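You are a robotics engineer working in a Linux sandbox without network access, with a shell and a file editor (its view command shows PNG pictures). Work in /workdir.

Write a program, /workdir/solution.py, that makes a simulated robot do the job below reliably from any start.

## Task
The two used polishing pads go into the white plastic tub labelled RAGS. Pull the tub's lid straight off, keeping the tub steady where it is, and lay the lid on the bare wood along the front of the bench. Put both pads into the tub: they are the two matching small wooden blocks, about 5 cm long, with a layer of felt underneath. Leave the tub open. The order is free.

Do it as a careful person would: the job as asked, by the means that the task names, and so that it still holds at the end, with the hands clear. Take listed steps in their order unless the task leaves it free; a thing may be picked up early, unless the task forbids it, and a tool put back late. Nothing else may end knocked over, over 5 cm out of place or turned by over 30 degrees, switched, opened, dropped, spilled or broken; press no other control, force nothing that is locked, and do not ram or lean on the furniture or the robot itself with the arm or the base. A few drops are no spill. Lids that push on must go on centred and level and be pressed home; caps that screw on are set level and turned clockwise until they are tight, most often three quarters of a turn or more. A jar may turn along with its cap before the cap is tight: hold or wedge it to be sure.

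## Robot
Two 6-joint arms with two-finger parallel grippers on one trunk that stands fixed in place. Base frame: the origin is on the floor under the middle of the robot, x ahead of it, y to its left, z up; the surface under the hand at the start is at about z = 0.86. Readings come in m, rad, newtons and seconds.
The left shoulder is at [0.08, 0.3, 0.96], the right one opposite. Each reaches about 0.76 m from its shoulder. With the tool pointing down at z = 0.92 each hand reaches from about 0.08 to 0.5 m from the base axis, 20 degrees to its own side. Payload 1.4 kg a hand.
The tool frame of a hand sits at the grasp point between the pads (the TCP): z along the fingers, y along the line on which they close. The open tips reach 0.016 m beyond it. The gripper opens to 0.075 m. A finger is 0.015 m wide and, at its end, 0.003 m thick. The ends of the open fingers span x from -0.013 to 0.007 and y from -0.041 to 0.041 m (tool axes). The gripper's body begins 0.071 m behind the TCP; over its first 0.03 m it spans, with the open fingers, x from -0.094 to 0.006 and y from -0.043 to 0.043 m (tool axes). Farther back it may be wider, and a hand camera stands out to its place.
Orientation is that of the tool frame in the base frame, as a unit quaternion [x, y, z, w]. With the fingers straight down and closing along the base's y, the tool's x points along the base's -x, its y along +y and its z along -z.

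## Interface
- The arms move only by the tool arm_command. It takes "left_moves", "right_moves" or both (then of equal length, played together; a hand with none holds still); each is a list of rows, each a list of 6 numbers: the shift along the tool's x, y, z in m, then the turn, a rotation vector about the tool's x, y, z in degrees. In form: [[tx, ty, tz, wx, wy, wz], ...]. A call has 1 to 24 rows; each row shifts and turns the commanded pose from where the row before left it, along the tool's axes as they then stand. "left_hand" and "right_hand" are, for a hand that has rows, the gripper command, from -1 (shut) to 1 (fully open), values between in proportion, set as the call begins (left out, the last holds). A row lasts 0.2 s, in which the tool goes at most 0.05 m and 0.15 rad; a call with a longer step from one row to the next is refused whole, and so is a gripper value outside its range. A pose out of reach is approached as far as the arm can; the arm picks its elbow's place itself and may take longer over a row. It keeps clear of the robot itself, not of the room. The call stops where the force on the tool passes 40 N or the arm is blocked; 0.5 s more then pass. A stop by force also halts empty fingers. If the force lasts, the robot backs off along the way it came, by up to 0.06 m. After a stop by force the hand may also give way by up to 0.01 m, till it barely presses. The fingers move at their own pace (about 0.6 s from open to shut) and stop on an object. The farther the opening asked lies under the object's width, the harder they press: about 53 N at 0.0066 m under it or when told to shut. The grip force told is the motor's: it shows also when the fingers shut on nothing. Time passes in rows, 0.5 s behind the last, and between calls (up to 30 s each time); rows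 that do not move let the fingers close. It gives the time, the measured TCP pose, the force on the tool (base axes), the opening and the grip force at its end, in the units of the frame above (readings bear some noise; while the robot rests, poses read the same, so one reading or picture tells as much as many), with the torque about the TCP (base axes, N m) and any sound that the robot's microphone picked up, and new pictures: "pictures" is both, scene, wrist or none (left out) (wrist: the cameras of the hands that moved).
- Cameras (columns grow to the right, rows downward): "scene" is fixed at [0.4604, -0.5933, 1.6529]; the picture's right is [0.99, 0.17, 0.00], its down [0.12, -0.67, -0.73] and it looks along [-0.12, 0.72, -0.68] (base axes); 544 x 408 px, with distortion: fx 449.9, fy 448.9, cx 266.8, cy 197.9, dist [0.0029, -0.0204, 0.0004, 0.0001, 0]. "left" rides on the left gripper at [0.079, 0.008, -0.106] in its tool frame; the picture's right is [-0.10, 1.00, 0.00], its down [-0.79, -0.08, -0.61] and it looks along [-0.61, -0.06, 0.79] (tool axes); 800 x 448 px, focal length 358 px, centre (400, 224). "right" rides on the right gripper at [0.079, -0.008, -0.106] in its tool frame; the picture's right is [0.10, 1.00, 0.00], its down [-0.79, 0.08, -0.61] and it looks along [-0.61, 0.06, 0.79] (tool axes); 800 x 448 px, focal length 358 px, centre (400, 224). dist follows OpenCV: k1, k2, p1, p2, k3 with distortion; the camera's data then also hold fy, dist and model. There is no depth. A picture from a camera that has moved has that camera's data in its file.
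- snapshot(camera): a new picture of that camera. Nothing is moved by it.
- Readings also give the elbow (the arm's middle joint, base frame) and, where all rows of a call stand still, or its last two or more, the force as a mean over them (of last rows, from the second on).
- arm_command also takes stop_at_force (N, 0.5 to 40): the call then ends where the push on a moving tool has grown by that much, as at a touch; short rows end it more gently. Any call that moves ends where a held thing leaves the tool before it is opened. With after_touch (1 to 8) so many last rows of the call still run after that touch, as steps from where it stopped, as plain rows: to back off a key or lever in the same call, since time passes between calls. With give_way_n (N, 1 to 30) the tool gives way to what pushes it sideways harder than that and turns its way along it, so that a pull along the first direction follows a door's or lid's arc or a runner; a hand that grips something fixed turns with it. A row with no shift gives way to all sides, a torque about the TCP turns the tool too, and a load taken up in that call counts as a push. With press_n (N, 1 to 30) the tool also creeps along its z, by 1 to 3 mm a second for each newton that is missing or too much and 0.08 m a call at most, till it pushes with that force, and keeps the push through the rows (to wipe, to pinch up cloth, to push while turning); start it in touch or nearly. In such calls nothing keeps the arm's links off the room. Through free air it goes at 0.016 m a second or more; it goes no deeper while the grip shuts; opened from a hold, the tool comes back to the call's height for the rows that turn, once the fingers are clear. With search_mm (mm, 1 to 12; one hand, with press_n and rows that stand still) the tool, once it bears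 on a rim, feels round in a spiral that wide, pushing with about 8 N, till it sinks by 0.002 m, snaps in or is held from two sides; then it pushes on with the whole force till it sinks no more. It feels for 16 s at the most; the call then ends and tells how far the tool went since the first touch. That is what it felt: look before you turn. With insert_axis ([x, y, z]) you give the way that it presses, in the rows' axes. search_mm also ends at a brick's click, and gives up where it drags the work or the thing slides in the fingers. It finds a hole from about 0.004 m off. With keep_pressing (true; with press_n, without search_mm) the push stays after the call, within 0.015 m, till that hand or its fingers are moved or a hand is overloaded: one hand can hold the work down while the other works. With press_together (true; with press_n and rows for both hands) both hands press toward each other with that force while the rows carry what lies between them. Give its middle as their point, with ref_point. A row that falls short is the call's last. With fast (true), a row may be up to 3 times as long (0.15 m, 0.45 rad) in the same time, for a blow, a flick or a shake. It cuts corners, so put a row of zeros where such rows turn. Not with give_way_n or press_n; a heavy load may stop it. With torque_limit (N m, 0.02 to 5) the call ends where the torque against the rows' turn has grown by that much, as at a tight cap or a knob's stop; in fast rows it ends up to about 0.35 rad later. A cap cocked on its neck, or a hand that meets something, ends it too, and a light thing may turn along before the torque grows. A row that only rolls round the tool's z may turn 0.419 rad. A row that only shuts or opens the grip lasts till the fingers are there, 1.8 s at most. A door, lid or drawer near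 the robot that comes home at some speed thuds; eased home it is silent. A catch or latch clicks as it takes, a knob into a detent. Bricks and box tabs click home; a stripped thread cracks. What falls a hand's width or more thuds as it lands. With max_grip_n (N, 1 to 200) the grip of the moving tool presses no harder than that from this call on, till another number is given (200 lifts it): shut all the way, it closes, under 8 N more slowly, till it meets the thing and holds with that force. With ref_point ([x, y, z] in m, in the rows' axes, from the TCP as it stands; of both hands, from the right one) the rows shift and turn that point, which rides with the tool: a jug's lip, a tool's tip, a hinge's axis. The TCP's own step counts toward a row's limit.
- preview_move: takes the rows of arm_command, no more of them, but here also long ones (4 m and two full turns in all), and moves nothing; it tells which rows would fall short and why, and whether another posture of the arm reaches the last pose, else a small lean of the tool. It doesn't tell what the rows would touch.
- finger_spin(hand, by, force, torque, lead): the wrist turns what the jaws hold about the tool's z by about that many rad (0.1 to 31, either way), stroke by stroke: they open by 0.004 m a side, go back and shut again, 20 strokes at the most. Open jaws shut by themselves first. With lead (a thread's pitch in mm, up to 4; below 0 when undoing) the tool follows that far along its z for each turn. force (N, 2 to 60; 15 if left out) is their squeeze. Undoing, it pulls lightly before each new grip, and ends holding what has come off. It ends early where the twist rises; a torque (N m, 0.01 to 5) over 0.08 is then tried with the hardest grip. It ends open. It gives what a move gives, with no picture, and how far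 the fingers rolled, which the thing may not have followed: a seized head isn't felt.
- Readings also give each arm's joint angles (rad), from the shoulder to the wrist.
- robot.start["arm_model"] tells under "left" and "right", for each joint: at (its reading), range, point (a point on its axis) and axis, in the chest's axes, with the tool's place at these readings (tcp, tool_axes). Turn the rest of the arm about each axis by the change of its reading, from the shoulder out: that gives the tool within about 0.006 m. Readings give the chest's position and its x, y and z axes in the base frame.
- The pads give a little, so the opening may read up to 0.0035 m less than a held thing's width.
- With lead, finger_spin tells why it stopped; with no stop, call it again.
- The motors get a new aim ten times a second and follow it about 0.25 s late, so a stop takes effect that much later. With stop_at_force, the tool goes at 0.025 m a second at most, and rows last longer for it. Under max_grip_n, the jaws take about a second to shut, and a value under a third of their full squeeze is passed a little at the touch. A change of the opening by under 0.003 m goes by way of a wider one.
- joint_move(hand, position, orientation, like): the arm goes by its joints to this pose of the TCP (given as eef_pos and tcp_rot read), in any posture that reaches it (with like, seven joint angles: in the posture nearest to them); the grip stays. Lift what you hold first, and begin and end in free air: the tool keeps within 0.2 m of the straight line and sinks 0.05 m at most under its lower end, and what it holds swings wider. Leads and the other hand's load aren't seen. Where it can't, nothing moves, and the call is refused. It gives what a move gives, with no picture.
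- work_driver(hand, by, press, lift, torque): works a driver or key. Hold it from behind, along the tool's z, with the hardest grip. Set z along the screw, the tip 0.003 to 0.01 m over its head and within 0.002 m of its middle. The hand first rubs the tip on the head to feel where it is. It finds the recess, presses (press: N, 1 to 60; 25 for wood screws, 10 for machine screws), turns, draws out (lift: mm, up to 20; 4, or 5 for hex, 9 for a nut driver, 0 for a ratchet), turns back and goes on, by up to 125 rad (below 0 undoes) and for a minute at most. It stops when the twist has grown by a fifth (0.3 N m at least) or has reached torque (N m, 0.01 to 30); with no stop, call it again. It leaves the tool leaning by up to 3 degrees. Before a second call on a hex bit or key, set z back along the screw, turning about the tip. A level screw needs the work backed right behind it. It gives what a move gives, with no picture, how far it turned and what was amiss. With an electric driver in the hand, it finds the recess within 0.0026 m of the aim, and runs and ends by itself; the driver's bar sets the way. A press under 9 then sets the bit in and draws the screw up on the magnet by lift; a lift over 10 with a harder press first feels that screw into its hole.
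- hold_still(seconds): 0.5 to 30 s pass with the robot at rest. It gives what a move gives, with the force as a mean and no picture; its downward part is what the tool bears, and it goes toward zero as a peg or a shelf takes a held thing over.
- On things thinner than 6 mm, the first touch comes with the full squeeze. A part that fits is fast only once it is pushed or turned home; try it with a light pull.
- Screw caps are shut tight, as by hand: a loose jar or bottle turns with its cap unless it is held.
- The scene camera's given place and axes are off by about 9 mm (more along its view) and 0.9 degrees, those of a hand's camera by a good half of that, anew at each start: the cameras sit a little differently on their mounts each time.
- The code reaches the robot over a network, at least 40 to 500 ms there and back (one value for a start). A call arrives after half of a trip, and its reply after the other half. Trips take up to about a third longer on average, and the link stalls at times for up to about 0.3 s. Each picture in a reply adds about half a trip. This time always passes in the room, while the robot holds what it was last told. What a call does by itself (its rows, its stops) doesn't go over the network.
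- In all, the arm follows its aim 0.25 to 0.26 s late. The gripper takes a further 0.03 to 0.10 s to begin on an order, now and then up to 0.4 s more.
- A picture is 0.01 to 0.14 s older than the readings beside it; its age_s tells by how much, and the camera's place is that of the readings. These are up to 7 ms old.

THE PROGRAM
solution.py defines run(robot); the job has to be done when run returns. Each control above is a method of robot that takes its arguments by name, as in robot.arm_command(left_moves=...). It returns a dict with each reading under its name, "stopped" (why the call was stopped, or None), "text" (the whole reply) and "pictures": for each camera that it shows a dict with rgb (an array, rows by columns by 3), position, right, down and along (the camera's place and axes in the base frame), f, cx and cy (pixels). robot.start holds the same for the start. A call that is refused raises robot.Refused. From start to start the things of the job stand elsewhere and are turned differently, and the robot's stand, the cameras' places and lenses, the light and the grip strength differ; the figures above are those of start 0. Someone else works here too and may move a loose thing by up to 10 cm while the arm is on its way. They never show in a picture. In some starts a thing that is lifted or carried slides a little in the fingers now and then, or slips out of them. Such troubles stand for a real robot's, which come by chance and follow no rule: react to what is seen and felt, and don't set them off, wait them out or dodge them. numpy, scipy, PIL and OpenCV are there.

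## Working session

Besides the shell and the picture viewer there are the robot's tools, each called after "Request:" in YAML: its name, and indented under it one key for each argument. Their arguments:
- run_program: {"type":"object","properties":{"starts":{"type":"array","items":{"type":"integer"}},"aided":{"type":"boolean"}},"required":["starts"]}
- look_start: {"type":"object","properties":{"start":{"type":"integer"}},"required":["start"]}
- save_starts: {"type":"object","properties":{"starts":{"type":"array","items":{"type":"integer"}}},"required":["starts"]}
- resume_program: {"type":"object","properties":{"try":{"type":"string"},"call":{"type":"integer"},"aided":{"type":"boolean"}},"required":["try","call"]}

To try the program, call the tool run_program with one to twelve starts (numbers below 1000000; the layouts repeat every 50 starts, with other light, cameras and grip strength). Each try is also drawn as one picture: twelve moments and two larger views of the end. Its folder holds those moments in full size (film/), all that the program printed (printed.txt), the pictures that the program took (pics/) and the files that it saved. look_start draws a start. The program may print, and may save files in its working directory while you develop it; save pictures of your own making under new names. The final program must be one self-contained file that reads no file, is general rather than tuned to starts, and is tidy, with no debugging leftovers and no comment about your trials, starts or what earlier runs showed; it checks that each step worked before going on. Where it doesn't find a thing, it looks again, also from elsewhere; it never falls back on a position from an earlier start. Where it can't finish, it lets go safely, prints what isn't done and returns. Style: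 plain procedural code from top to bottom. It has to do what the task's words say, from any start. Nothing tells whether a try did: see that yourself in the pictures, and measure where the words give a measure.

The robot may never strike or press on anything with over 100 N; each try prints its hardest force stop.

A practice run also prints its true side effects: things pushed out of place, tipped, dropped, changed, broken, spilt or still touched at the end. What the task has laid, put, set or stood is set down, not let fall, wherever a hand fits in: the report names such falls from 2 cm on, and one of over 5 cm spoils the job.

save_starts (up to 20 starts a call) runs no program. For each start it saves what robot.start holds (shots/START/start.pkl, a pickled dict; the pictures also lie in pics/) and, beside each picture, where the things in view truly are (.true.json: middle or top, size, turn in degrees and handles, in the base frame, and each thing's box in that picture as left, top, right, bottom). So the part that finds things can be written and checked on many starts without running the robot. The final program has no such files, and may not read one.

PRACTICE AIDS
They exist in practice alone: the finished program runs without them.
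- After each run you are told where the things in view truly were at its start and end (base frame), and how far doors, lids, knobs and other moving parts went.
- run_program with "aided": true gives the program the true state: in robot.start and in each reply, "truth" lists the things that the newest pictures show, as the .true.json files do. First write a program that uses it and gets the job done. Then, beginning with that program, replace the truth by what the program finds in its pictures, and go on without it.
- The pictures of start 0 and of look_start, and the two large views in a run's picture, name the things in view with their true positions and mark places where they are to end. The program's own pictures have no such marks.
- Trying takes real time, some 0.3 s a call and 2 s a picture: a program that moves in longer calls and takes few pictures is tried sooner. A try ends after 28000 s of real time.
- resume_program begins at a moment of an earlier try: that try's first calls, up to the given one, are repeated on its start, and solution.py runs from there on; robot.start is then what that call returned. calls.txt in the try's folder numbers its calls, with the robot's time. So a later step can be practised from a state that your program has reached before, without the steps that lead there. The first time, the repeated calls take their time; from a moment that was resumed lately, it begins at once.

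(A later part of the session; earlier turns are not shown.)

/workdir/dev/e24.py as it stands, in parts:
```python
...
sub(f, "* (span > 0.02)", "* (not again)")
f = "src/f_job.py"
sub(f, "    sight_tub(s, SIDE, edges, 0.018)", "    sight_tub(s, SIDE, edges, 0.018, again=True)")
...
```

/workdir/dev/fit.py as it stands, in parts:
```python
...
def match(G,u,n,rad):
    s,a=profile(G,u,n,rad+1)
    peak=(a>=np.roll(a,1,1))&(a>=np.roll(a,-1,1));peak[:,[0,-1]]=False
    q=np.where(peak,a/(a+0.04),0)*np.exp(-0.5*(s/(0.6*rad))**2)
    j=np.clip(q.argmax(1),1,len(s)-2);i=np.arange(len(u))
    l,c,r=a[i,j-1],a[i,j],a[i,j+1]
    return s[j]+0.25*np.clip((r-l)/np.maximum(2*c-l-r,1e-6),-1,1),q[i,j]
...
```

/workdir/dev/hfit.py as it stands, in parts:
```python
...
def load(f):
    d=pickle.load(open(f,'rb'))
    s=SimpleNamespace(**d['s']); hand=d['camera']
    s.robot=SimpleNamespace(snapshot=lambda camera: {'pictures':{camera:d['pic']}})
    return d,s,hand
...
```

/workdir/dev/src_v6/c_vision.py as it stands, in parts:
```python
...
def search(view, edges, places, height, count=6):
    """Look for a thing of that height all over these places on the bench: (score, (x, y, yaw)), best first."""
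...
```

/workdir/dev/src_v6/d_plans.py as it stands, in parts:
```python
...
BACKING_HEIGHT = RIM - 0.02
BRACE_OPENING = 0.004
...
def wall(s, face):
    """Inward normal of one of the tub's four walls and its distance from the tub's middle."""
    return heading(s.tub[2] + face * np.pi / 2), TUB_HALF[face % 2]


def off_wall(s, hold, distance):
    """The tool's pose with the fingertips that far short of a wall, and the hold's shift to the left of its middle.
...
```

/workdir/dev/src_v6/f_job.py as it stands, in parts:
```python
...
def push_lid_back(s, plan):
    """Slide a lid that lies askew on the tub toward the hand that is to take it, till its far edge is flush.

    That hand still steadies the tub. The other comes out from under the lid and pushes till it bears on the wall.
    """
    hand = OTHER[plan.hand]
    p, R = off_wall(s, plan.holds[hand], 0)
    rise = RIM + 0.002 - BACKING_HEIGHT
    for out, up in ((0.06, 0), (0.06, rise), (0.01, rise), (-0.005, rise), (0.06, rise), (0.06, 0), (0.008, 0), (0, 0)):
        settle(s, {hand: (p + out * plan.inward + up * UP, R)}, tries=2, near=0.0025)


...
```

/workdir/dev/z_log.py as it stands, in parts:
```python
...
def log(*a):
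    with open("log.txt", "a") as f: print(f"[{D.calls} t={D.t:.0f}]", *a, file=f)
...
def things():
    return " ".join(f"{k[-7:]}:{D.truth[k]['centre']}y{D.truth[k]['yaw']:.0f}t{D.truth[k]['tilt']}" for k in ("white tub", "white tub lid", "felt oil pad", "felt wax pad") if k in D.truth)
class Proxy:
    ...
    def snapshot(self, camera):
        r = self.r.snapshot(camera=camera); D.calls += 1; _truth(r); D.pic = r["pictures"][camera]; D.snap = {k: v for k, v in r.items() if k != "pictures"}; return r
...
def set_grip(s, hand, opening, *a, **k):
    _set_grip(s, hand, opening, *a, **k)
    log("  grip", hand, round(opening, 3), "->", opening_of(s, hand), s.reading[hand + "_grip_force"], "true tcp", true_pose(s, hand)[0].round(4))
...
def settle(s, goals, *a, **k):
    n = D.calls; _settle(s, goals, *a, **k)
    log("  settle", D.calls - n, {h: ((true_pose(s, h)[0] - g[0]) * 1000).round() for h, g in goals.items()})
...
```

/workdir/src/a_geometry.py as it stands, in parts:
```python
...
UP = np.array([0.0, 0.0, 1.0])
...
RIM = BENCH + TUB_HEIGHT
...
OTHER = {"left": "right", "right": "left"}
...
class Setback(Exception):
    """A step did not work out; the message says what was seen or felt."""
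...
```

View /workdir/dev/t324c.png

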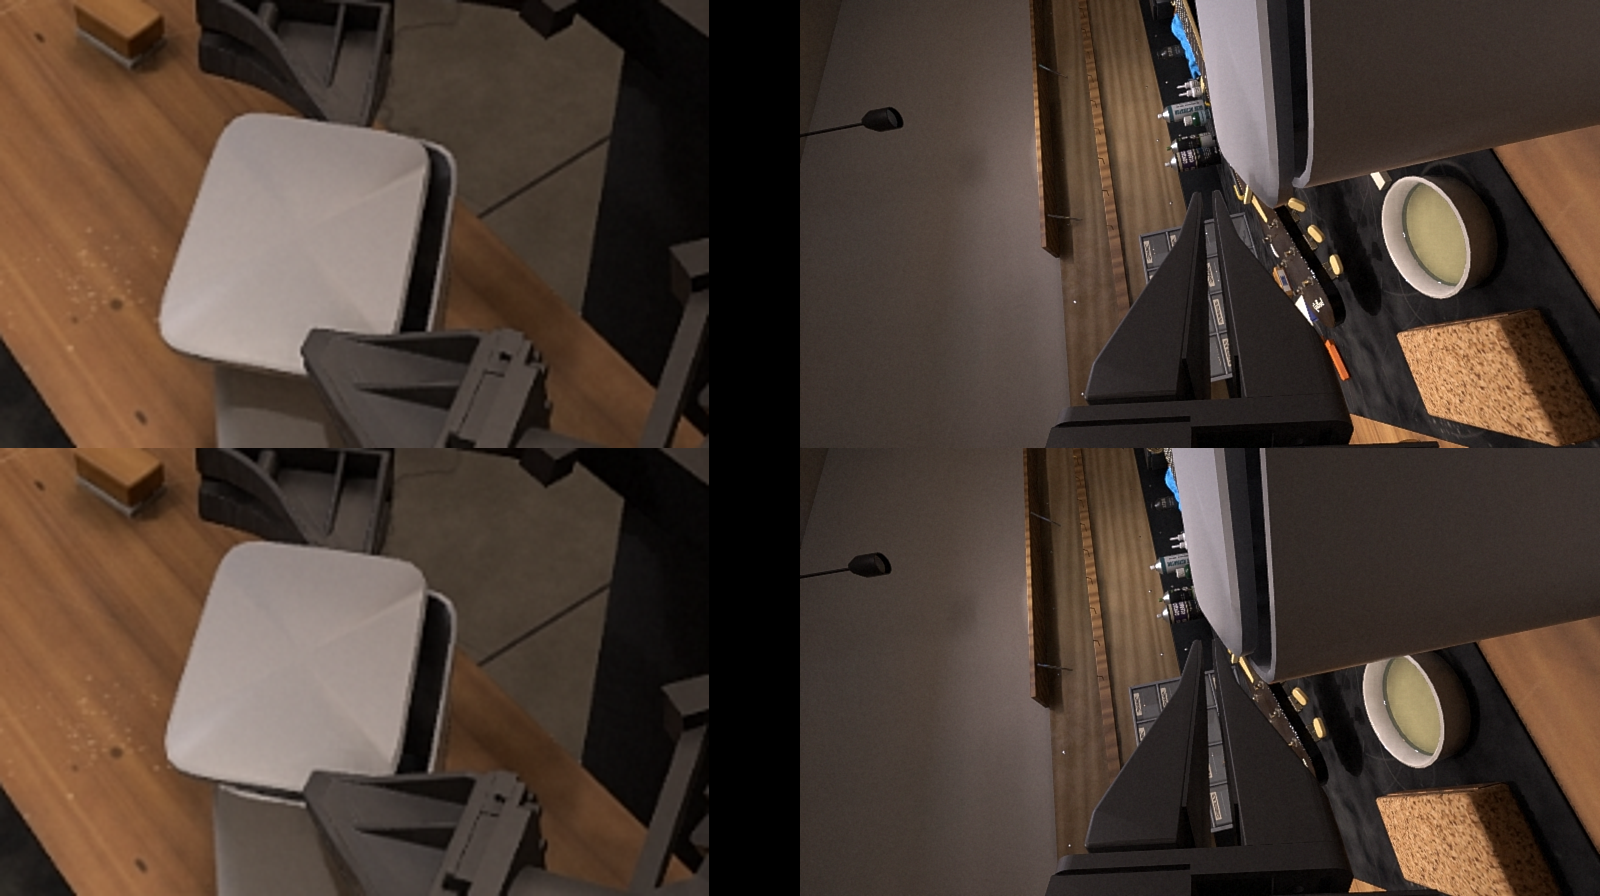

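```bash
cd /workdir; cat dev/z_drop.py dev/z_drop2.py dev/z_drag.py dev/z_stop.py dev/z_popstop.py; grep -h -A12 "push_lid_back$" $(grep -l push_lid_back runs/*/log.txt | tail -12) | grep settle | cut -c1-90 | awk '{printf "%s | ", $0; if (NR%8==0) print ""}' | sed 's/array//g; s/settle//g; s/\[[0-9]* t=[0-9]*\]//g; s/  */ /g' | cut -c1-330
```

```text
DROPS = {"lid": 1, "pad": 1}
_check_hold = check_hold
import inspect
def check_hold(s):
    caller = inspect.stack()[1].function
    if caller in ("lift_lid", "pick_pad") and DROPS[s.held.name]:
        DROPS[s.held.name] -= 1
        h = s.held.hand
        if s.held.name == "lid":
            shift_hand(s, h, -0.05 * s.brace.inward, 0.045, openings={h: 0.05})
        else:
            s.robot.arm_command(**{h + "_moves": [[0.0] * 6] * 2, h + "_hand": 0.8})
        set_grip(s, h, 0)
        s.robot.snapshot(camera="scene"); log("  ! dropped", things())
    _check_hold(s)

import inspect
DROP = SimpleNamespace(done=False, n=0)
_check_hold = check_hold
def check_hold(s):
    caller = inspect.stack()[1].function
    kind = int(abs(s.robot.start["left_eef_pos"][0] * 1e4 + s.robot.start["right_eef_pos"][1] * 1e4 + s.robot.start["right_eef_pos"][2] * 1e4)) % 4
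    h = s.held.hand
    if not DROP.done and s.held.name == "lid":
        p, R = s.held.taken_at
        inward = s.brace.inward
        if caller == "draw_lid" and kind < 3:
            DROP.done = True
            push, twist = ((0.009, 0), (0.003, 0.14), (0.005, -0.12))[kind]
            settle(s, {h: (p + push * inward + 0.008 * UP, spin(2, twist) @ R)}, tries=2)
            set_grip(s, h, 0.03, rest=1)
            shift_hand(s, h, -0.04 * inward, 0.02)
        elif caller == "lift_lid":
            DROP.done = True
            shift_hand(s, h, -0.05 * inward, 0.045, openings={h: 0.05})
        if DROP.done:
            set_grip(s, h, 0)
            s.robot.snapshot(camera="scene"); log("  ! dropped", kind, things())
    _check_hold(s)
_work_on = work_on
def work_on(s):
    return False if s.lid_off else _work_on(s)
# experiment: draw the lid while it rests on the upper finger
_loosen = loosen_lid
def loosen_lid(s, plan):
    _loosen(s, plan)
    hand = plan.hand; D.stage = "draw_lid"
    fine(s, "released")
    set_grip(s, hand, opening_of(s, hand) + 0.006, rest=1)
    p, R = true_pose(s, hand)
    for d in (0.005, 0.012, 0.024):
        settle(s, {hand: (p - d * plan.inward + 0.002 * UP, R)}, 0.004, tries=1)
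    set_grip(s, hand, BRACE_OPENING, rest=1)
    raise Done
# stops once the lid is laid, or after a few rounds
_work_on = work_on
def work_on(s):
    D.rounds = getattr(D, "rounds", 0) + 1
    return False if s.lid_off or D.rounds > 3 else _work_on(s)


class Done(BaseException): pass
def draw_lid(s, plan): raise Done()
_run2 = run
def run(robot):
    try: _run2(robot)
    except Done: pass
 1 {'right': ([-0., 1., -1.])} | 2 {'right': ([-1., 1., 1.])} | 2 {'right': ([-1., 0., -1.])} | 2 {'right': ([ 1., -3., 1.])} | 2 {'right': ([ 0., 0., -2.])} | 2 {'right': ([ 0., -1., -2.])} | 1 {'right': ([-0., -0., -1.])} | 1 {'right': ([ 1., -1., 1.])} | 
 2 {'left': ([0., 0., 0.])} | 2 {'left': ([ 1., -1., 0.])} | 1 {'right': ([-1., 1., -0.])} | 2 {'right': ([-1., -0., 1.])} | 2 {'right': ([ 1., 1., -4.])} | 2 {'right': ([ 3., -2., 0.])} | 2 {'right': ([-1., -1., -3.])} | 2 {'right': ([ 1., -1., 0.])} | 
 2 {'right': ([-2., 0., 0.])} | 1 {'right': ([ 1., -0., 0.])} | 2 {'left': ([-0., 0., -2.])} | 2 {'left': ([-0., -0., -0.])} | 1 {'left': ([-2., -0., -2.])} | 1 {'left': ([1., 0., 1.])} | 2 {'left': ([ 1., -0., -2.])} | 1 {'left': ([-1., 0., -1.])} | 
 1 {'left': ([-1., -0., -3.])} | 2 {'left': ([-2., 0., -2.])} | 1 {'left': ([-2., 0., 2.])} | 1 {'left': ([ 2., -0., -1.])} | 2 {'right': ([-0., 1., -1.])} | 2 {'right': ([ 1., 0., -3.])} | 1 {'left': ([ 0., -2., -1.])} | 1 {'left': ([ 0., 1., -1.])} | 
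 2 {'left': ([-0., -0., 1.])} | 2 {'left': ([ 2., 2., -3.])} | 2 {'left': ([-1., -1., 1.])} | 1 {'left': ([-1., 1., -1.])} | 1 {'left': ([ 1., -0., 0.])} | 1 {'left': ([ 1., 0., -0.])} | 2 {'right': ([ 0., -1., -0.])} | 2 {'right': ([-1., 1., 3.])} | 
 1 {'left': ([ 2., 1., -1.])} | 1 {'left': ([ 2., -1., 1.])} | 2 {'left': ([1., 1., 2.])} | 2 {'left': ([3., 2., 0.])} | 2 {'left': ([ 2., 0., -0.])} | 2 {'left': ([-1., 0., 4.])} | 1 {'left': ([-1., 0., -0.])} | 1 {'left': ([ 1., 0., -0.])} | 
 2 {'right': ([0., 0., 0.])} | 1 {'right': ([-0., -0., 0.])} | 1 {'left': ([-2., -0., 0.])} | 1 {'left': ([ 2., -0., -0.])} | 2 {'left': ([-0., -1., 1.])} | 2 {'left': ([ 1., 4., -2.])} | 2 {'left': ([1., 0., 0.])} | 2 {'left': ([ 0., 1., -3.])} | 
 2 {'left': ([-1., -0., -3.])} | 1 {'left': ([2., 0., 1.])} | 1 {'right': ([ 0., -0., -1.])} | 1 {'right': ([-0., -1., 0.])} | 2 {'left': ([0., 1., 1.])} | 1 {'left': ([-1., 0., -1.])} | 1 {'left': ([0., 0., 2.])} | 2 {'left': ([ 0., 2., -0.])} | 
 2 {'left': ([ 0., -1., -1.])} | 1 {'left': ([-1., 0., -2.])} | 2 {'left': ([ 2., 0., -1.])} | 1 {'left': ([-0., -1., -1.])} | 2 {'right': ([-1., 1., 2.])} | 1 {'right': ([ 0., -1., -1.])} | 1 {'left': ([-0., -0., -0.])} | 2 {'left': ([-0., -0., 0.])} | 
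 1 {'left': ([1., 1., 1.])} | 1 {'left': ([-0., 2., 0.])} | 2 {'left': ([-1., -0., -0.])} | 1 {'left': ([1., 1., 0.])} | 1 {'left': ([0., 0., 1.])} | 1 {'left': ([-1., -0., -1.])} | 1 {'right': ([ 1., 1., -0.])} | 1 {'right': ([ 0., 0., -1.])} | 
 2 {'left': ([-0., 0., -1.])} | 2 {'left': ([-0., -1., -1.])} | 2 {'left': ([1., 0., 2.])} | 2 {'left': ([ 1., 3., -1.])} | 2 {'left': ([ 0., -1., -3.])} | 1 {'left': ([-0., 1., 2.])} | 1 {'left': ([0., 1., 2.])} | 1 {'left': ([ 1., 0., -0.])} | 
 2 {'right': ([1., 0., 1.])} | 2 {'right': ([ 0., 0., -2.])} | 1 {'left': ([ 0., -1., -1.])} | 2 {'left': ([ 0., -1., -3.])} | 1 {'left': ([-1., -0., -2.])} | 2 {'left': ([2., 3., 0.])} | 2 {'left': ([1., 0., 0.])} | 2 {'left': ([-0., -0., -4.])} | 
 2 {'left': ([-1., -1., -2.])} | 1 {'left': ([ 1., -0., 2.])} | 1 {'right': ([-0., 1., -1.])} | 1 {'right': ([ 0., -0., 1.])} | 1 {'right': ([1., 1., 1.])} | 1 {'right': ([-1., 0., -0.])} | 1 {'right': ([0., 1., 0.])} | 2 {'right': ([ 1., -3., 0.])} | 
 2 {'right': ([-0., -1., -0.])} | 1 {'right': ([-1., -0., -1.])} | 1 {'right': ([1., 1., 1.])} | 1 {'right': ([-1., -0., 1.])} | 2 {'left': ([ 0., 0., -0.])} | 1 {'left': ([ 0., 0., -1.])} | 2 {'right': ([-2., -0., -3.])} | 2 {'right': ([-2., 1., -6.])} | 
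 1 {'right': ([-0., 1., -2.])} | 2 {'right': ([ 3., -4., 1.])} | 2 {'right': ([-0., 1., -6.])} | 1 {'right': ([-2., -0., -2.])} | 1 {'right': ([-1., 2., -1.])} | 1 {'right': ([ 1., -1., -1.])} | 2 {'left': ([ 1., 0., -0.])} | 1 {'left': ([-0., -0., 1.])} | 
 2 {'right': ([-0., 1., 2.])} | 1 {'right': ([-0., -0., -1.])} | 1 {'right': ([-1., -0., 0.])} | 2 {'right': ([ 3., -4., -0.])} | 2 {'right': ([ 1., -0., -2.])} | 1 {'right': ([ 0., 0., -1.])} | 1 {'right': ([-1., 2., 1.])} | 1 {'right': ([ 0., -1., 2.])} | 
 1 {'left': ([-1., -1., -0.])} | 1 {'left': ([ 0., -0., 0.])} | 
```

```bash
cd /workdir; python3 - <<'E'
import glob,re
for f in sorted(glob.glob('runs/*/log.txt'),key=lambda f:int(f.split('/')[1].split('_')[0])):
    st=None; out=[]
    for l in open(f):
        m=re.match(r'\[\d+ t=\d+\] (\w+)',l)
        if m: st=m.group(1)
        m=re.search(r'v(\d+) sight (\w+) open_tub_edges score ([\d.]+).*vs truth (\[.*?\])',l)
        if m and st=='brace_tub': out.append(f"{m.group(1)}{m.group(2)[0]}:{m.group(3)}")
    if out and int(f.split('/')[1].split('_')[0])>70: print(f.split('/')[1],' '.join(out))
E
```

```text
073_start89 13l:0.58 14r:0.57 15l:0.37 21l:0.41 22r:0.49 23l:0.36 29l:0.57 30r:0.59 31l:0.41 32r:0.48 38l:0.44 39r:0.61 40l:0.37 46l:0.53 47r:0.61 48l:0.47 49r:0.48 55l:0.48 56r:0.61 57l:0.43 58r:0.52 64l:0.52 65r:0.60 66l:0.44 67r:0.52
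074_start89 13l:0.54 14r:0.53 15l:0.43 16r:0.44 22l:0.40 23r:0.14 29l:0.37 30r:0.13 36l:0.37 37r:0.12 43l:0.42 44r:0.13
085_start24 13l:0.62 14r:0.22 20l:0.65 21r:0.22 27l:0.66 28r:0.21 34l:0.62 35r:0.23
098_start222 13l:0.65 14r:0.54 15l:0.60 16r:0.53
```

```bash
cd /workdir; python3 - <<'E'
p='src/f_job.py'
t=open(p).read()
old='''    That hand still steadies the tub. The other comes out from under the lid and pushes till it bears on the wall.
    """
    hand = OTHER[plan.hand]
    p, R = off_wall(s, plan.holds[hand], 0)
    rise = RIM + 0.002 - BACKING_HEIGHT
    for out, up in ((0.06, 0), (0.06, rise), (0.01, rise), (-0.005, rise), (0.06, rise), (0.06, 0), (0.008, 0), (0, 0)):
        settle(s, {hand: (p + out * plan.inward + up * UP, R)}, tries=2, near=0.0025)
'''
new='''    That hand still steadies the tub. The other comes out from under the lid and pushes till it bears on the wall,
    in short steps, since over a long one its height strays by more than the lid is thick.
    """
    hand = OTHER[plan.hand]
    p, R = off_wall(s, plan.holds[hand], 0)
    rise = RIM + 0.002 - BACKING_HEIGHT
    push = (0.06, 0.048, 0.036, 0.025, 0.015, 0.005, -0.005, 0.008, 0.06)
    for up, outs in ((0, [0.06]), (rise, push), (0, (0.06, 0.03, 0.008, 0))):
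        for out in outs:
            settle(s, {hand: (p + out * plan.inward + up * UP, R)}, tries=2, near=0.0025)
'''
assert old in t
open(p,'w').write(t.replace(old,new))
t=open('dev/z_drop2.py').read()
t=t.replace('''            set_grip(s, h, 0)
            s.robot.snapshot(camera="scene"); log("  ! dropped", kind, things())
''','''            set_grip(s, h, BRACE_OPENING); s.held, s.load[h] = None, ()
            s.robot.snapshot(camera="scene"); log("  ! dropped", kind, things())
            raise Setback("dropped")
''')
open('dev/z_drop3.py','w').write(t)
E
dev/build.sh dev/z_log.py dev/z_drop3.py
```

```text
1776 solution.py
```

Request:
run_program:
  starts: [324,314,319,89,24,222,304,316,320,305]
  aided: true

```text
start 324: the program ran to its end; ended at 283 s after 133 calls; force stops 0; side effects: none; picture: runs/132_start324/film.png
truly, at the start (base frame, m): white tub middle [0.525, 0.17, 0.935], turned -139.0 degrees; bench front strip top [0.505, -0.6, 0.86], turned -90.0 degrees; felt oil pad middle [0.58, -0.203, 0.874], turned 86.0 degrees; felt wax pad middle [0.469, -0.132, 0.874], turned 104.0 degrees; white tub lid middle [0.525, 0.17, 1.014], turned -139.0 degrees; oil dish middle [0.695, 0.23, 0.874], turned -90.0 degrees; guitar bridge middle [0.695, -0.165, 0.869], turned -10.0 degrees; green buffing compound bar middle [0.753, -0.218, 0.871], turned -84.0 degrees; pickup screw middle [0.688, -0.065, 0.869], turned -77.0 degrees; pickup screw middle [0.699, -0.068, 0.869], turned -109.0 degrees; steel screw dish middle [0.695, -0.065, 0.872], turned -90.0 degrees; practice fingerboard middle [0.745, 0.515, 0.875], turned -90.0 degrees; old toothbrush middle [0.765, -0.07, 0.871], turned -88.0 degrees
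truly, at the end (base frame, m): white tub middle [0.526, 0.172, 0.935], turned -136.0 degrees; bench front strip top [0.505, -0.6, 0.86], turned -90.0 degrees; felt oil pad middle [0.58, -0.203, 0.874], turned 86.0 degrees; felt wax pad middle [0.469, -0.132, 0.874], turned 104.0 degrees; white tub lid middle [0.518, -0.354, 0.863], turned 174.0 degrees
truly, parts that move: low E tuning key turns from 0 (shut) to 360 (open) degrees: -0 at the start, -0 to -0 on the way, -0 at the end; A tuning key turns from 0 (shut) to 360 (open) degrees: -0 at the start, -0 to -0 on the way, -0 at the end; D tuning key turns from 0 (shut) to 360 (open) degrees: -0 at the start, -0 to -0 on the way, -0 at the end; third new fret slides from 0 (shut) to 2 (open) mm: 0 at the start, 0 to 0 on the way, 0 at the end; first new fret slides from 0 (shut) to 2 (open) mm: 0 at the start, 0 to 0 on the way, 0 at the end; second new fret slides from 0 (shut) to 2 (open) mm: 0 at the start, 0 to 0 on the way, 0 at the end
Setback: dropped.
Not done for certain: the lid is off, but it has not been seen lying wholly on the bare wood.
Not done: only 0 of the two pads are known to be in the tub.

start 314: the program ran to its end; ended at 414 s after 197 calls; force stops 0; side effects: none; picture: runs/132_start314/film.png
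truly, at the start (base frame, m): white tub middle [0.609, 0.063, 0.935], turned -11.0 degrees; bench front strip top [0.605, -0.55, 0.86], turned -90.0 degrees; felt oil pad middle [0.685, -0.065, 0.874], turned -164.0 degrees; felt wax pad middle [0.549, -0.109, 0.874], turned -127.0 degrees; white tub lid middle [0.609, 0.063, 1.014], turned -11.0 degrees; oil dish middle [0.795, 0.28, 0.874], turned -90.0 degrees; sanding block middle [0.815, 0.37, 0.878], turned -2.0 degrees; guitar bridge middle [0.795, -0.115, 0.869], turned -10.0 degrees
truly, at the end (base frame, m): white tub middle [0.616, 0.07, 0.935], turned -8.0 degrees; bench front strip top [0.605, -0.55, 0.86], turned -90.0 degrees; felt oil pad middle [0.685, -0.065, 0.874], turned -164.0 degrees; felt wax pad middle [0.549, -0.109, 0.874], turned -127.0 degrees; white tub lid middle [0.597, -0.288, 0.863], turned -88.0 degrees
truly, parts that move: pickup selector switch turns from -22 (shut) to 22 (open) degrees: -0 at the start, -0 to -0 on the way, -0 at the end; first new fret slides from 0 (shut) to 2 (open) mm: 0 at the start, 0 to 0 on the way, 0 at the end; second new fret slides from 0 (shut) to 2 (open) mm: 0 at the start, 0 to 0 on the way, 0 at the end; low E tuning key turns from 0 (shut) to 360 (open) degrees: -0 at the start, -0 to -0 on the way, -0 at the end; high E tuning key turns from 0 (shut) to 360 (open) degrees: 0 at the start, 0 to 0 on the way, 0 at the end; A tuning key turns from 0 (shut) to 360 (open) degrees: -0 at the start, -0 to -0 on the way, -0 at the end; D tuning key turns from 0 (shut) to 360 (open) degrees: -0 at the start, -0 to -0 on the way, -0 at the end
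Setback: the lid has snapped shut again.
Setback: dropped.
Not done for certain: the lid is off, but it has not been seen lying wholly on the bare wood.
Not done: only 0 of the two pads are known to be in the tub.

start 319: the program ran to its end; ended at 315 s after 165 calls; force stops 0; side effects: none; picture: runs/132_start319/film.png
truly, at the start (base frame, m): white tub middle [0.528, -0.015, 0.935], turned -163.0 degrees; felt oil pad middle [0.577, -0.125, 0.874], turned 85.0 degrees; felt wax pad middle [0.421, -0.131, 0.874], turned -103.0 degrees; first new fret middle [0.667, 0.465, 0.894], slid to 0.0 (shut 0.0, open 0.002); sanding block middle [0.715, 0.27, 0.878], turned -2.0 degrees; oil dish middle [0.695, 0.18, 0.874], turned -90.0 degrees; white tub lid middle [0.528, -0.015, 1.014], turned -163.0 degrees; pickup screw middle [0.688, -0.115, 0.869], turned -77.0 degrees; steel screw dish middle [0.695, -0.115, 0.872], turned -90.0 degrees; pickup screw middle [0.699, -0.118, 0.869], turned -109.0 degrees; practice fingerboard middle [0.745, 0.465, 0.875], turned -90.0 degrees; bone nut blank middle [0.735, 0.095, 0.866], turned -82.0 degrees; fret hammer middle [0.775, 0.375, 0.87], turned 0.0 degrees; old toothbrush middle [0.765, -0.12, 0.871], turned -88.0 degrees; D tuning key middle [0.799, 0.165, 0.905], turned to -0.0 degrees (shut 0.0, open 360.0); A tuning key middle [0.799, 0.13, 0.914], turned to -0.0 degrees (shut 0.0, open 360.0)
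truly, at the end (base frame, m): white tub middle [0.527, -0.017, 0.935], turned -163.0 degrees; bench front strip top [0.505, -0.65, 0.86], turned -90.0 degrees; felt oil pad middle [0.577, -0.125, 0.874], turned 85.0 degrees; white tub lid middle [0.51, 0.173, 0.863], turned -91.0 degrees
truly, parts that move: first new fret slides from 0 (shut) to 2 (open) mm: 0 at the start, 0 to 0 on the way, 0 at the end; D tuning key turns from 0 (shut) to 360 (open) degrees: -0 at the start, -0 to -0 on the way, -0 at the end; A tuning key turns from 0 (shut) to 360 (open) degrees: -0 at the start, -0 to -0 on the way, -0 at the end; low E tuning key turns from 0 (shut) to 360 (open) degrees: -0 at the start, -0 to -0 on the way, -0 at the end; pickup selector switch turns from -22 (shut) to 22 (open) degrees: -0 at the start, -0 to -0 on the way, -0 at the end; high E tuning key turns from 0 (shut) to 360 (open) degrees: 0 at the start, 0 to 0 on the way, 0 at the end
Setback: dropped.
Setback: the lid has slipped out of the left hand.
Setback: stopped in row 2 (left hand): the held thing left the tool; the commanded pose is now the measured one.
Not done: only 1 of the two pads are known to be in the tub.

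start 89: the program ran to its end; ended at 281 s after 147 calls; force stops 0; side effects: none; picture: runs/132_start89/film.png
truly, at the start (base frame, m): white tub middle [0.53, 0.003, 0.935], turned 5.0 degrees; bench front strip top [0.505, -0.65, 0.86], turned -90.0 degrees; felt oil pad middle [0.482, -0.105, 0.874], turned -14.0 degrees; felt wax pad middle [0.442, -0.244, 0.874], turned 15.0 degrees; first new fret middle [0.667, 0.465, 0.894], slid to 0.0 (shut 0.0, open 0.002); sanding block middle [0.715, 0.27, 0.878], turned -2.0 degrees; oil dish middle [0.695, 0.18, 0.874], turned -90.0 degrees; white tub lid middle [0.53, 0.003, 1.014], turned 5.0 degrees; practice fingerboard middle [0.745, 0.465, 0.875], turned -90.0 degrees; bone nut blank middle [0.735, 0.095, 0.866], turned -82.0 degrees; guitar bridge middle [0.695, -0.215, 0.869], turned -10.0 degrees; fret hammer middle [0.775, 0.375, 0.87], turned 0.0 degrees; D tuning key middle [0.799, 0.165, 0.905], turned to -0.0 degrees (shut 0.0, open 360.0); steel screw dish middle [0.695, -0.115, 0.872], turned -90.0 degrees; A tuning key middle [0.799, 0.13, 0.914], turned to -0.0 degrees (shut 0.0, open 360.0); green buffing compound bar middle [0.753, -0.268, 0.871], turned -84.0 degrees
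truly, at the end (base frame, m): white tub middle [0.531, 0.003, 0.935], turned 4.0 degrees; bench front strip top [0.505, -0.65, 0.86], turned -90.0 degrees; felt oil pad middle [0.482, -0.105, 0.874], turned -14.0 degrees; felt wax pad middle [0.442, -0.244, 0.874], turned 15.0 degrees; white tub lid middle [0.522, 0.198, 0.863], turned 87.0 degrees; first new fret middle [0.667, 0.465, 0.894], slid to 0.0 (shut 0.0, open 0.002)
truly, parts that move: first new fret slides from 0 (shut) to 2 (open) mm: 0 at the start, 0 to 0 on the way, 0 at the end; D tuning key turns from 0 (shut) to 360 (open) degrees: -0 at the start, -0 to -0 on the way, -0 at the end; A tuning key turns from 0 (shut) to 360 (open) degrees: -0 at the start, -0 to -0 on the way, -0 at the end; low E tuning key turns from 0 (shut) to 360 (open) degrees: -0 at the start, -0 to -0 on the way, -0 at the end; second new fret slides from 0 (shut) to 2 (open) mm: 0 at the start, 0 to 0 on the way, 0 at the end; pickup selector switch turns from -22 (shut) to 22 (open) degrees: -0 at the start, -0 to -0 on the way, -0 at the end; third new fret slides from 0 (shut) to 2 (open) mm: 0 at the start, 0 to 0 on the way, 0 at the end; high E tuning key turns from 0 (shut) to 360 (open) degrees: 0 at the start, 0 to 0 on the way, 0 at the end
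Setback: dropped.
Not done for certain: the lid is off, but it has not been seen lying wholly on the bare wood.
Not done: only 0 of the two pads are known to be in the tub.

start 24: the program ran to its end; ended at 295 s after 150 calls; force stops 0; side effects: none; picture: runs/132_start24/film.png
truly, at the start (base frame, m): white tub middle [0.525, 0.17, 0.935], turned -139.0 degrees; bench front strip top [0.505, -0.6, 0.86], turned -90.0 degrees; felt oil pad middle [0.58, -0.203, 0.874], turned 86.0 degrees; felt wax pad middle [0.469, -0.132, 0.874], turned 104.0 degrees; white tub lid middle [0.525, 0.17, 1.014], turned -139.0 degrees; guitar bridge middle [0.695, -0.165, 0.869], turned -10.0 degrees; green buffing compound bar middle [0.753, -0.218, 0.871], turned -84.0 degrees; pickup screw middle [0.688, -0.065, 0.869], turned -77.0 degrees; pickup screw middle [0.699, -0.068, 0.869], turned -109.0 degrees; steel screw dish middle [0.695, -0.065, 0.872], turned -90.0 degrees; practice fingerboard middle [0.745, 0.515, 0.875], turned -90.0 degrees; old toothbrush middle [0.765, -0.07, 0.871], turned -88.0 degrees
truly, at the end (base frame, m): white tub middle [0.521, 0.173, 0.935], turned -133.0 degrees; bench front strip top [0.505, -0.6, 0.86], turned -90.0 degrees; felt oil pad middle [0.58, -0.203, 0.874], turned 86.0 degrees; felt wax pad middle [0.469, -0.132, 0.874], turned 104.0 degrees; white tub lid middle [0.515, -0.542, 0.863], turned 154.0 degrees
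truly, parts that move: A tuning key turns from 0 (shut) to 360 (open) degrees: -0 at the start, -0 to -0 on the way, -0 at the end; D tuning key turns from 0 (shut) to 360 (open) degrees: -0 at the start, -0 to -0 on the way, -0 at the end; first new fret slides from 0 (shut) to 2 (open) mm: 0 at the start, 0 to 0 on the way, 0 at the end; low E tuning key turns from 0 (shut) to 360 (open) degrees: -0 at the start, -0 to -0 on the way, -0 at the end; second new fret slides from 0 (shut) to 2 (open) mm: 0 at the start, 0 to 0 on the way, 0 at the end; third new fret slides from 0 (shut) to 2 (open) mm: 0 at the start, 0 to 0 on the way, 0 at the end
Setback: dropped.
Setback: the tub is not where it was expected.
Not done for certain: the lid is off, but it has not been seen lying wholly on the bare wood.
Not done: only 0 of the two pads are known to be in the tub.

start 222: the program ran to its end; ended at 270 s after 149 calls; force stops 0; side effects: none; picture: runs/132_start222/film.png
truly, at the start (base frame, m): white tub middle [0.529, 0.268, 0.935], turned 162.0 degrees; felt oil pad middle [0.552, 0.041, 0.874], turned -160.0 degrees; felt wax pad middle [0.589, -0.046, 0.874], turned 55.0 degrees; white tub lid middle [0.529, 0.268, 1.014], turned 162.0 degrees; oil dish middle [0.695, 0.28, 0.874], turned -90.0 degrees; sanding block middle [0.715, 0.37, 0.878], turned -2.0 degrees; steel screw dish middle [0.695, -0.015, 0.872], turned -90.0 degrees; bone nut blank middle [0.735, 0.195, 0.866], turned -82.0 degrees
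truly, at the end (base frame, m): white tub middle [0.533, 0.283, 0.935], turned 164.0 degrees; bench front strip top [0.505, -0.55, 0.86], turned -90.0 degrees; felt oil pad middle [0.552, 0.041, 0.874], turned -160.0 degrees; felt wax pad middle [0.589, -0.046, 0.874], turned 55.0 degrees; white tub lid middle [0.479, -0.209, 0.863], turned 94.0 degrees
truly, parts that move: low E tuning key turns from 0 (shut) to 360 (open) degrees: -0 at the start, -0 to -0 on the way, -0 at the end; A tuning key turns from 0 (shut) to 360 (open) degrees: -0 at the start, -0 to -0 on the way, -0 at the end; D tuning key turns from 0 (shut) to 360 (open) degrees: -0 at the start, -0 to -0 on the way, -0 at the end; second new fret slides from 0 (shut) to 2 (open) mm: 0 at the start, 0 to 0 on the way, 0 at the end; third new fret slides from 0 (shut) to 2 (open) mm: 0 at the start, 0 to 0 on the way, 0 at the end; high E tuning key turns from 0 (shut) to 360 (open) degrees: 0 at the start, 0 to 0 on the way, 0 at the end; B tuning key turns from 0 (shut) to 360 (open) degrees: 0 at the start, 0 to 0 on the way, 0 at the end; G tuning key turns from 0 (shut) to 360 (open) degrees: 0 at the start, 0 to 0 on the way, 0 at the end
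Setback: dropped.
Not done for certain: the lid is off, but it has not been seen lying wholly on the bare wood.
Not done: only 0 of the two pads are known to be in the tub.

start 304: the program ran to its end; ended at 425 s after 232 calls; force stops 0; side effects: none; picture: runs/132_start304/film.png
truly, at the start (base frame, m): white tub middle [0.532, 0.184, 0.935], turned 119.0 degrees; bench front strip top [0.505, -0.65, 0.86], turned -90.0 degrees; felt oil pad middle [0.561, -0.25, 0.874], turned 160.0 degrees; felt wax pad middle [0.434, -0.09, 0.874], turned -7.0 degrees; white tub lid middle [0.532, 0.184, 1.014], turned 119.0 degrees; guitar bridge middle [0.695, -0.215, 0.869], turned -10.0 degrees; sanding block middle [0.715, 0.27, 0.878], turned -2.0 degrees; oil dish middle [0.695, 0.18, 0.874], turned -90.0 degrees; steel screw dish middle [0.695, -0.115, 0.872], turned -90.0 degrees; green buffing compound bar middle [0.753, -0.268, 0.871], turned -84.0 degrees; pickup selector switch middle [0.75, -0.384, 0.967], turned to -0.0 degrees (shut -22.0, open 22.0); bone nut blank middle [0.735, 0.095, 0.866], turned -82.0 degrees; old toothbrush middle [0.765, -0.12, 0.871], turned -88.0 degrees; A tuning key middle [0.799, 0.13, 0.914], turned to -0.0 degrees (shut 0.0, open 360.0)
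truly, at the end (base frame, m): white tub middle [0.542, 0.192, 0.935], turned 122.0 degrees; bench front strip top [0.505, -0.65, 0.86], turned -90.0 degrees; felt oil pad middle [0.561, -0.25, 0.874], turned 160.0 degrees; felt wax pad middle [0.434, -0.09, 0.874], turned -7.0 degrees; white tub lid middle [0.496, 0.411, 0.863], turned 111.0 degrees
truly, parts that move: pickup selector switch turns from -22 (shut) to 22 (open) degrees: -0 at the start, -0 to -0 on the way, -0 at the end; A tuning key turns from 0 (shut) to 360 (open) degrees: -0 at the start, -0 to -0 on the way, -0 at the end; low E tuning key turns from 0 (shut) to 360 (open) degrees: -0 at the start, -0 to -0 on the way, -0 at the end; D tuning key turns from 0 (shut) to 360 (open) degrees: -0 at the start, -0 to -0 on the way, -0 at the end; first new fret slides from 0 (shut) to 2 (open) mm: 0 at the start, 0 to 0 on the way, 0 at the end; second new fret slides from 0 (shut) to 2 (open) mm: 0 at the start, 0 to 0 on the way, 0 at the end; third new fret slides from 0 (shut) to 2 (open) mm: 0 at the start, 0 to 0 on the way, 0 at the end
Setback: dropped.
Setback: the lid has snapped shut again.
Not done for certain: the lid is off, but it has not been seen lying wholly on the bare wood.
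Not done: only 0 of the two pads are known to be in the tub.

start 316: the program ran to its end; ended at 281 s after 152 calls; force stops 0; side effects: none; picture: runs/132_start316/film.png
truly, at the start (base frame, m): white tub middle [0.485, 0.048, 0.935], turned -18.0 degrees; bench front strip top [0.455, -0.65, 0.86], turned -90.0 degrees; felt oil pad middle [0.545, -0.129, 0.874], turned -75.0 degrees; felt wax pad middle [0.412, -0.102, 0.874], turned -20.0 degrees; guitar bridge middle [0.645, -0.215, 0.869], turned -10.0 degrees; sanding block middle [0.665, 0.27, 0.878], turned -2.0 degrees; oil dish middle [0.645, 0.18, 0.874], turned -90.0 degrees; white tub lid middle [0.485, 0.048, 1.014], turned -18.0 degrees; green buffing compound bar middle [0.703, -0.268, 0.871], turned -84.0 degrees; steel screw dish middle [0.645, -0.115, 0.872], turned -90.0 degrees; pickup selector switch middle [0.7, -0.384, 0.967], turned to -0.0 degrees (shut -22.0, open 22.0); practice fingerboard middle [0.695, 0.465, 0.875], turned -90.0 degrees; bone nut blank middle [0.685, 0.095, 0.866], turned -82.0 degrees; old toothbrush middle [0.715, -0.12, 0.871], turned -88.0 degrees; D tuning key middle [0.749, 0.165, 0.905], turned to -0.0 degrees (shut 0.0, open 360.0); A tuning key middle [0.749, 0.13, 0.914], turned to -0.0 degrees (shut 0.0, open 360.0)
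truly, at the end (base frame, m): white tub middle [0.49, 0.057, 0.935], turned -17.0 degrees; bench front strip top [0.455, -0.65, 0.86], turned -90.0 degrees; felt oil pad middle [0.545, -0.129, 0.874], turned -75.0 degrees; felt wax pad middle [0.412, -0.102, 0.874], turned -20.0 degrees; white tub lid middle [0.441, -0.303, 0.863], turned -85.0 degrees
truly, parts that move: pickup selector switch turns from -22 (shut) to 22 (open) degrees: -0 at the start, -0 to -0 on the way, -0 at the end; D tuning key turns from 0 (shut) to 360 (open) degrees: -0 at the start, -0 to -0 on the way, -0 at the end; A tuning key turns from 0 (shut) to 360 (open) degrees: -0 at the start, -0 to -0 on the way, -0 at the end; first new fret slides from 0 (shut) to 2 (open) mm: 0 at the start, 0 to 0 on the way, 0 at the end; second new fret slides from 0 (shut) to 2 (open) mm: 0 at the start, 0 to 0 on the way, 0 at the end; low E tuning key turns from 0 (shut) to 360 (open) degrees: -0 at the start, -0 to -0 on the way, -0 at the end; bass thumbwheel turns from 0 (shut) to 360 (open) degrees: 0 at the start, 0 to 0 on the way, 0 at the end
Setback: dropped.
Not done for certain: the lid is off, but it has not been seen lying wholly on the bare wood.
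Not done: only 0 of the two pads are known to be in the tub.

start 320: the program ran to its end; ended at 445 s after 254 calls; force stops 0; side effects: none; picture: runs/132_start320/film.png
truly, at the start (base frame, m): white tub middle [0.542, 0.087, 0.935], turned -109.0 degrees; felt oil pad middle [0.58, -0.065, 0.874], turned -12.0 degrees; felt wax pad middle [0.457, -0.178, 0.874], turned 122.0 degrees; white tub lid middle [0.542, 0.087, 1.014], turned -109.0 degrees; oil dish middle [0.695, 0.28, 0.874], turned -90.0 degrees; sanding block middle [0.715, 0.37, 0.878], turned -2.0 degrees; guitar bridge middle [0.695, -0.115, 0.869], turned -10.0 degrees; bone nut blank middle [0.735, 0.195, 0.866], turned -82.0 degrees; first new fret middle [0.667, 0.565, 0.894], slid to 0.0 (shut 0.0, open 0.002); green buffing compound bar middle [0.753, -0.168, 0.871], turned -84.0 degrees; D tuning key middle [0.799, 0.265, 0.905], turned to -0.0 degrees (shut 0.0, open 360.0); second new fret middle [0.701, 0.565, 0.894], slid to 0.0 (shut 0.0, open 0.002); A tuning key middle [0.799, 0.23, 0.914], turned to -0.0 degrees (shut 0.0, open 360.0); steel screw dish middle [0.695, -0.015, 0.872], turned -90.0 degrees; low E tuning key middle [0.799, 0.195, 0.922], turned to -0.0 degrees (shut 0.0, open 360.0); fret hammer middle [0.775, 0.475, 0.87], turned 0.0 degrees
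truly, at the end (base frame, m): white tub middle [0.547, 0.095, 0.935], turned -107.0 degrees; bench front strip top [0.505, -0.55, 0.86], turned -90.0 degrees; felt oil pad middle [0.58, -0.065, 0.874], turned -12.0 degrees; felt wax pad middle [0.457, -0.178, 0.874], turned 122.0 degrees; white tub lid middle [0.503, 0.343, 0.863], turned -156.0 degrees
truly, parts that move: first new fret slides from 0 (shut) to 2 (open) mm: 0 at the start, 0 to 0 on the way, 0 at the end; D tuning key turns from 0 (shut) to 360 (open) degrees: -0 at the start, -0 to -0 on the way, -0 at the end; second new fret slides from 0 (shut) to 2 (open) mm: 0 at the start, 0 to 0 on the way, 0 at the end; A tuning key turns from 0 (shut) to 360 (open) degrees: -0 at the start, -0 to -0 on the way, -0 at the end; low E tuning key turns from 0 (shut) to 360 (open) degrees: -0 at the start, -0 to -0 on the way, -0 at the end; pickup selector switch turns from -22 (shut) to 22 (open) degrees: -0 at the start, -0 to -0 on the way, -0 at the end
Setback: dropped.
Setback: the right hand did not get hold of the lid.
Setback: the right hand did not get hold of the lid.
Not done for certain: the lid is off, but it has not been seen lying wholly on the bare wood.
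Not done: only 0 of the two pads are known to be in the tub.

start 305: the program ran to its end; ended at 563 s after 213 calls; force stops 0; side effects: rag tub tipped; rag tub was pushed out of place; rag tub/cap is still touched; picture: runs/132_start305/film.png
truly, at the start (base frame, m): white tub middle [0.474, 0.119, 0.935], turned 94.0 degrees; felt oil pad middle [0.468, -0.272, 0.874], turned -156.0 degrees; felt wax pad middle [0.38, -0.024, 0.874], turned 99.0 degrees; white tub lid middle [0.474, 0.119, 1.014], turned 94.0 degrees; guitar bridge middle [0.645, -0.215, 0.869], turned -10.0 degrees; oil dish middle [0.645, 0.18, 0.874], turned -90.0 degrees; first new fret middle [0.617, 0.465, 0.894], slid to 0.0 (shut 0.0, open 0.002); green buffing compound bar middle [0.703, -0.268, 0.871], turned -84.0 degrees; steel screw dish middle [0.645, -0.115, 0.872], turned -90.0 degrees; pickup selector switch middle [0.7, -0.384, 0.967], turned to -0.0 degrees (shut -22.0, open 22.0); practice fingerboard middle [0.695, 0.465, 0.875], turned -90.0 degrees; bone nut blank middle [0.685, 0.095, 0.866], turned -82.0 degrees; old toothbrush middle [0.715, -0.12, 0.871], turned -88.0 degrees; A tuning key middle [0.749, 0.13, 0.914], turned to -0.0 degrees (shut 0.0, open 360.0); low E tuning key middle [0.749, 0.095, 0.922], turned to -0.0 degrees (shut 0.0, open 360.0); gold guitar middle [0.8, -0.301, 0.926], turned -90.0 degrees
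truly, at the end (base frame, m): white tub middle [0.434, 0.142, 0.907], turned 48.0 degrees; bench front strip top [0.455, -0.65, 0.86], turned -90.0 degrees; felt oil pad middle [0.468, -0.272, 0.874], turned -156.0 degrees; felt wax pad middle [0.38, -0.024, 0.874], turned 99.0 degrees; white tub lid middle [0.282, -0.442, 0.991], turned -37.0 degrees
truly, parts that move: first new fret slides from 0 (shut) to 2 (open) mm: 0 at the start, 0 to 0 on the way, 0 at the end; pickup selector switch turns from -22 (shut) to 22 (open) degrees: -0 at the start, -0 to -0 on the way, -0 at the end; A tuning key turns from 0 (shut) to 360 (open) degrees: -0 at the start, -0 to -0 on the way, -0 at the end; low E tuning key turns from 0 (shut) to 360 (open) degrees: -0 at the start, -0 to -0 on the way, -0 at the end; D tuning key turns from 0 (shut) to 360 (open) degrees: -0 at the start, -0 to -0 on the way, -0 at the end; second new fret slides from 0 (shut) to 2 (open) mm: 0 at the start, 0 to 0 on the way, 0 at the end; third new fret slides from 0 (shut) to 2 (open) mm: 0 at the start, 0 to 0 on the way, 0 at the end
Setback: dropped.
Setback: the tub is not where it was expected.
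Setback: the tub is not where it was expected.
Setback: the left hand did not get to where it was sent.
Setback: the cameras disagree on where the tub stands.
Setback: the cameras disagree on where the tub stands.
Setback: the cameras disagree on where the tub stands.
Setback: the cameras disagree on where the tub stands.
Not done: the lid has not been taken off and laid down.
Not done: only 0 of the two pads are known to be in the tub.
```

```bash
cd /workdir; cp dev/final_v6.py solution.py; cat > dev/askew.py <<'E'
import glob,re,sys
import numpy as np
for f in sorted(glob.glob(f'runs/{sys.argv[1]}_*/log.txt')):
    st=None; out=[]
    for l in open(f):
        m=re.match(r'\[\d+ t=\d+\] (\w+)',l)
        if m: st=m.group(1)
        m=re.search(r'v(\d+) sight (\w+) open_tub_edges score ([\d.]+).*vs truth (\[.*?\])',l)
        if m and st=='brace_tub': out.append(f"{m.group(1)}{m.group(2)[0]}:{m.group(3)}")
        m=re.search(r"plan [\d.]+ (\w+) \{'\w+': \((-?\d+)",l)
        if m: a=np.radians(float(m.group(2))); inw=np.array([np.cos(a),np.sin(a)])
        m=re.search(r'(dropped \d|after \w+) ite tub:\[(.*?)\]y(-?\d+)t\d+ tub lid:\[(.*?)\]y(-?\d+)t(\d+)',l)
        if m and any(k in m.group(1) for k in('dropped','push','draw','lay','lift')):
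            d=(np.array(eval(m.group(4)))-np.array(eval(m.group(2))))[:2]*1000
            out.append(f"|{m.group(1).replace('after ','')[:9]} in{d@inw:.0f} s{np.cross(inw,d):.0f} y{(int(m.group(5))-int(m.group(3))+90)%180-90}" if 'lay' not in m.group(1) else '|LAID')
        if 'SETBACK' in l: out.append('[SB '+l.split('SETBACK in')[1].strip()[:45]+']')
    print(f.split('/')[1],' '.join(out))
E
python3 dev/askew.py 132 2>/dev/null
```

```text
132_start222 |dropped 0 in-10 s-0 y0 [SB draw_lid dropped] |draw_lid in-10 s-0 y0 14l:0.49 15r:0.59 16l:0.53 17r:0.57 |push_lid_ in-10 s-2 y1 |draw_lid in-27 s-2 y0 |lift_lid in-27 s-4 y0 |LAID
132_start24 |draw_lid in-22 s1 y0 |dropped 3 in-48 s-6 y-6 [SB lift_lid dropped] |lift_lid in-48 s-6 y-6 14l:0.58 15r:0.52 [SB brace_tub the tub is not where it was expecte] 21l:0.54 22r:0.54 23l:0.58 24r:0.48 |push_lid_ in-46 s-9 y-7 |lift_lid in-44 s-5 y-10 |LAID
132_start304 |dropped 0 in11 s3 y2 [SB draw_lid dropped] |draw_lid in11 s3 y2 14l:0.55 15r:0.73 16l:0.53 17r:0.69 |push_lid_ in1 s3 y3 [SB draw_lid the lid has snapped shut again] |draw_lid in1 s4 y3 |draw_lid in-21 s-5 y2 |lift_lid in-21 s-3 y3 |LAID
132_start305 |draw_lid in-18 s2 y-4 |dropped 3 in-54 s5 y-2 [SB lift_lid dropped] |lift_lid in-54 s5 y-2 14l:0.44 15r:0.45 [SB brace_tub the tub is not where it was expecte] 21l:0.47 22r:0.51 [SB brace_tub the tub is not where it was expecte] [SB brace_tub the left hand did not get to where ] 33l:0.38 34r:0.37 [SB brace_tub the cameras disagree on where the t] 40l:0.38 41r:0.35 [SB brace_tub the cameras disagree on where the t] 47l:0.38 48r:0.37 [SB brace_tub the cameras disagree on where the t] 54l:0.39 55r:0.35 [SB brace_tub the cameras disagree on where the t]
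132_start314 [SB draw_lid the lid has snapped shut again] |draw_lid in0 s0 y-1 |dropped 0 in-27 s-5 y1 [SB draw_lid dropped] |draw_lid in-28 s-4 y1 21l:0.54 22r:0.58 23l:0.54 24r:0.53 |push_lid_ in-28 s-6 y1 |lift_lid in-26 s-7 y0 |LAID
132_start316 |dropped 2 in-0 s-6 y-9 [SB draw_lid dropped] |draw_lid in-0 s-6 y-9 14l:0.63 15r:0.56 16l:0.58 17r:0.45 |push_lid_ in-4 s-6 y-9 |draw_lid in-24 s-5 y-8 |lift_lid in-24 s-4 y-8 |LAID
132_start319 |dropped 2 in-25 s-9 y-4 [SB draw_lid dropped] |draw_lid in-25 s-9 y-4 15l:0.47 16r:0.59 17l:0.49 18r:0.49 |push_lid_ in-25 s-9 y-5 |lift_lid in-24 s-9 y-4 [SB lay_lid the lid has slipped out of the left h] |LAID [SB look_for_tub stopped in row 2 (left hand): th]
132_start320 |draw_lid in-20 s4 y0 |dropped 3 in-61 s2 y4 [SB lift_lid dropped] |lift_lid in-61 s2 y4 14l:0.66 15r:0.59 16l:0.63 17r:0.50 |push_lid_ in-50 s2 y5 [SB draw_lid the right hand did not get hold of t] |draw_lid in-23 s5 y4 |push_lid_ in-51 s13 y4 [SB draw_lid the right hand did not get hold of t] |draw_lid in-11 s11 y-7 23l:0.62 24r:0.50 25l:0.59 26r:0.50 |push_lid_ in-21 s11 y-8 |lift_lid in-19 s12 y-8 |LAID
132_start324 |dropped 2 in-15 s-9 y-8 [SB draw_lid dropped] |draw_lid in-15 s-9 y-8 15l:0.61 16r:0.47 17l:0.57 18r:0.51 |push_lid_ in-17 s-9 y-8 |lift_lid in-12 s-8 y-8 |LAID
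132_start89 |draw_lid in-18 s-3 y0 |dropped 3 in-20 s-9 y-5 [SB lift_lid dropped] |lift_lid in-20 s-9 y-5 14l:0.57 15r:0.50 16l:0.47 17r:0.49 |push_lid_ in-20 s-9 y-5 |lift_lid in-18 s-8 y-5 |LAID
```

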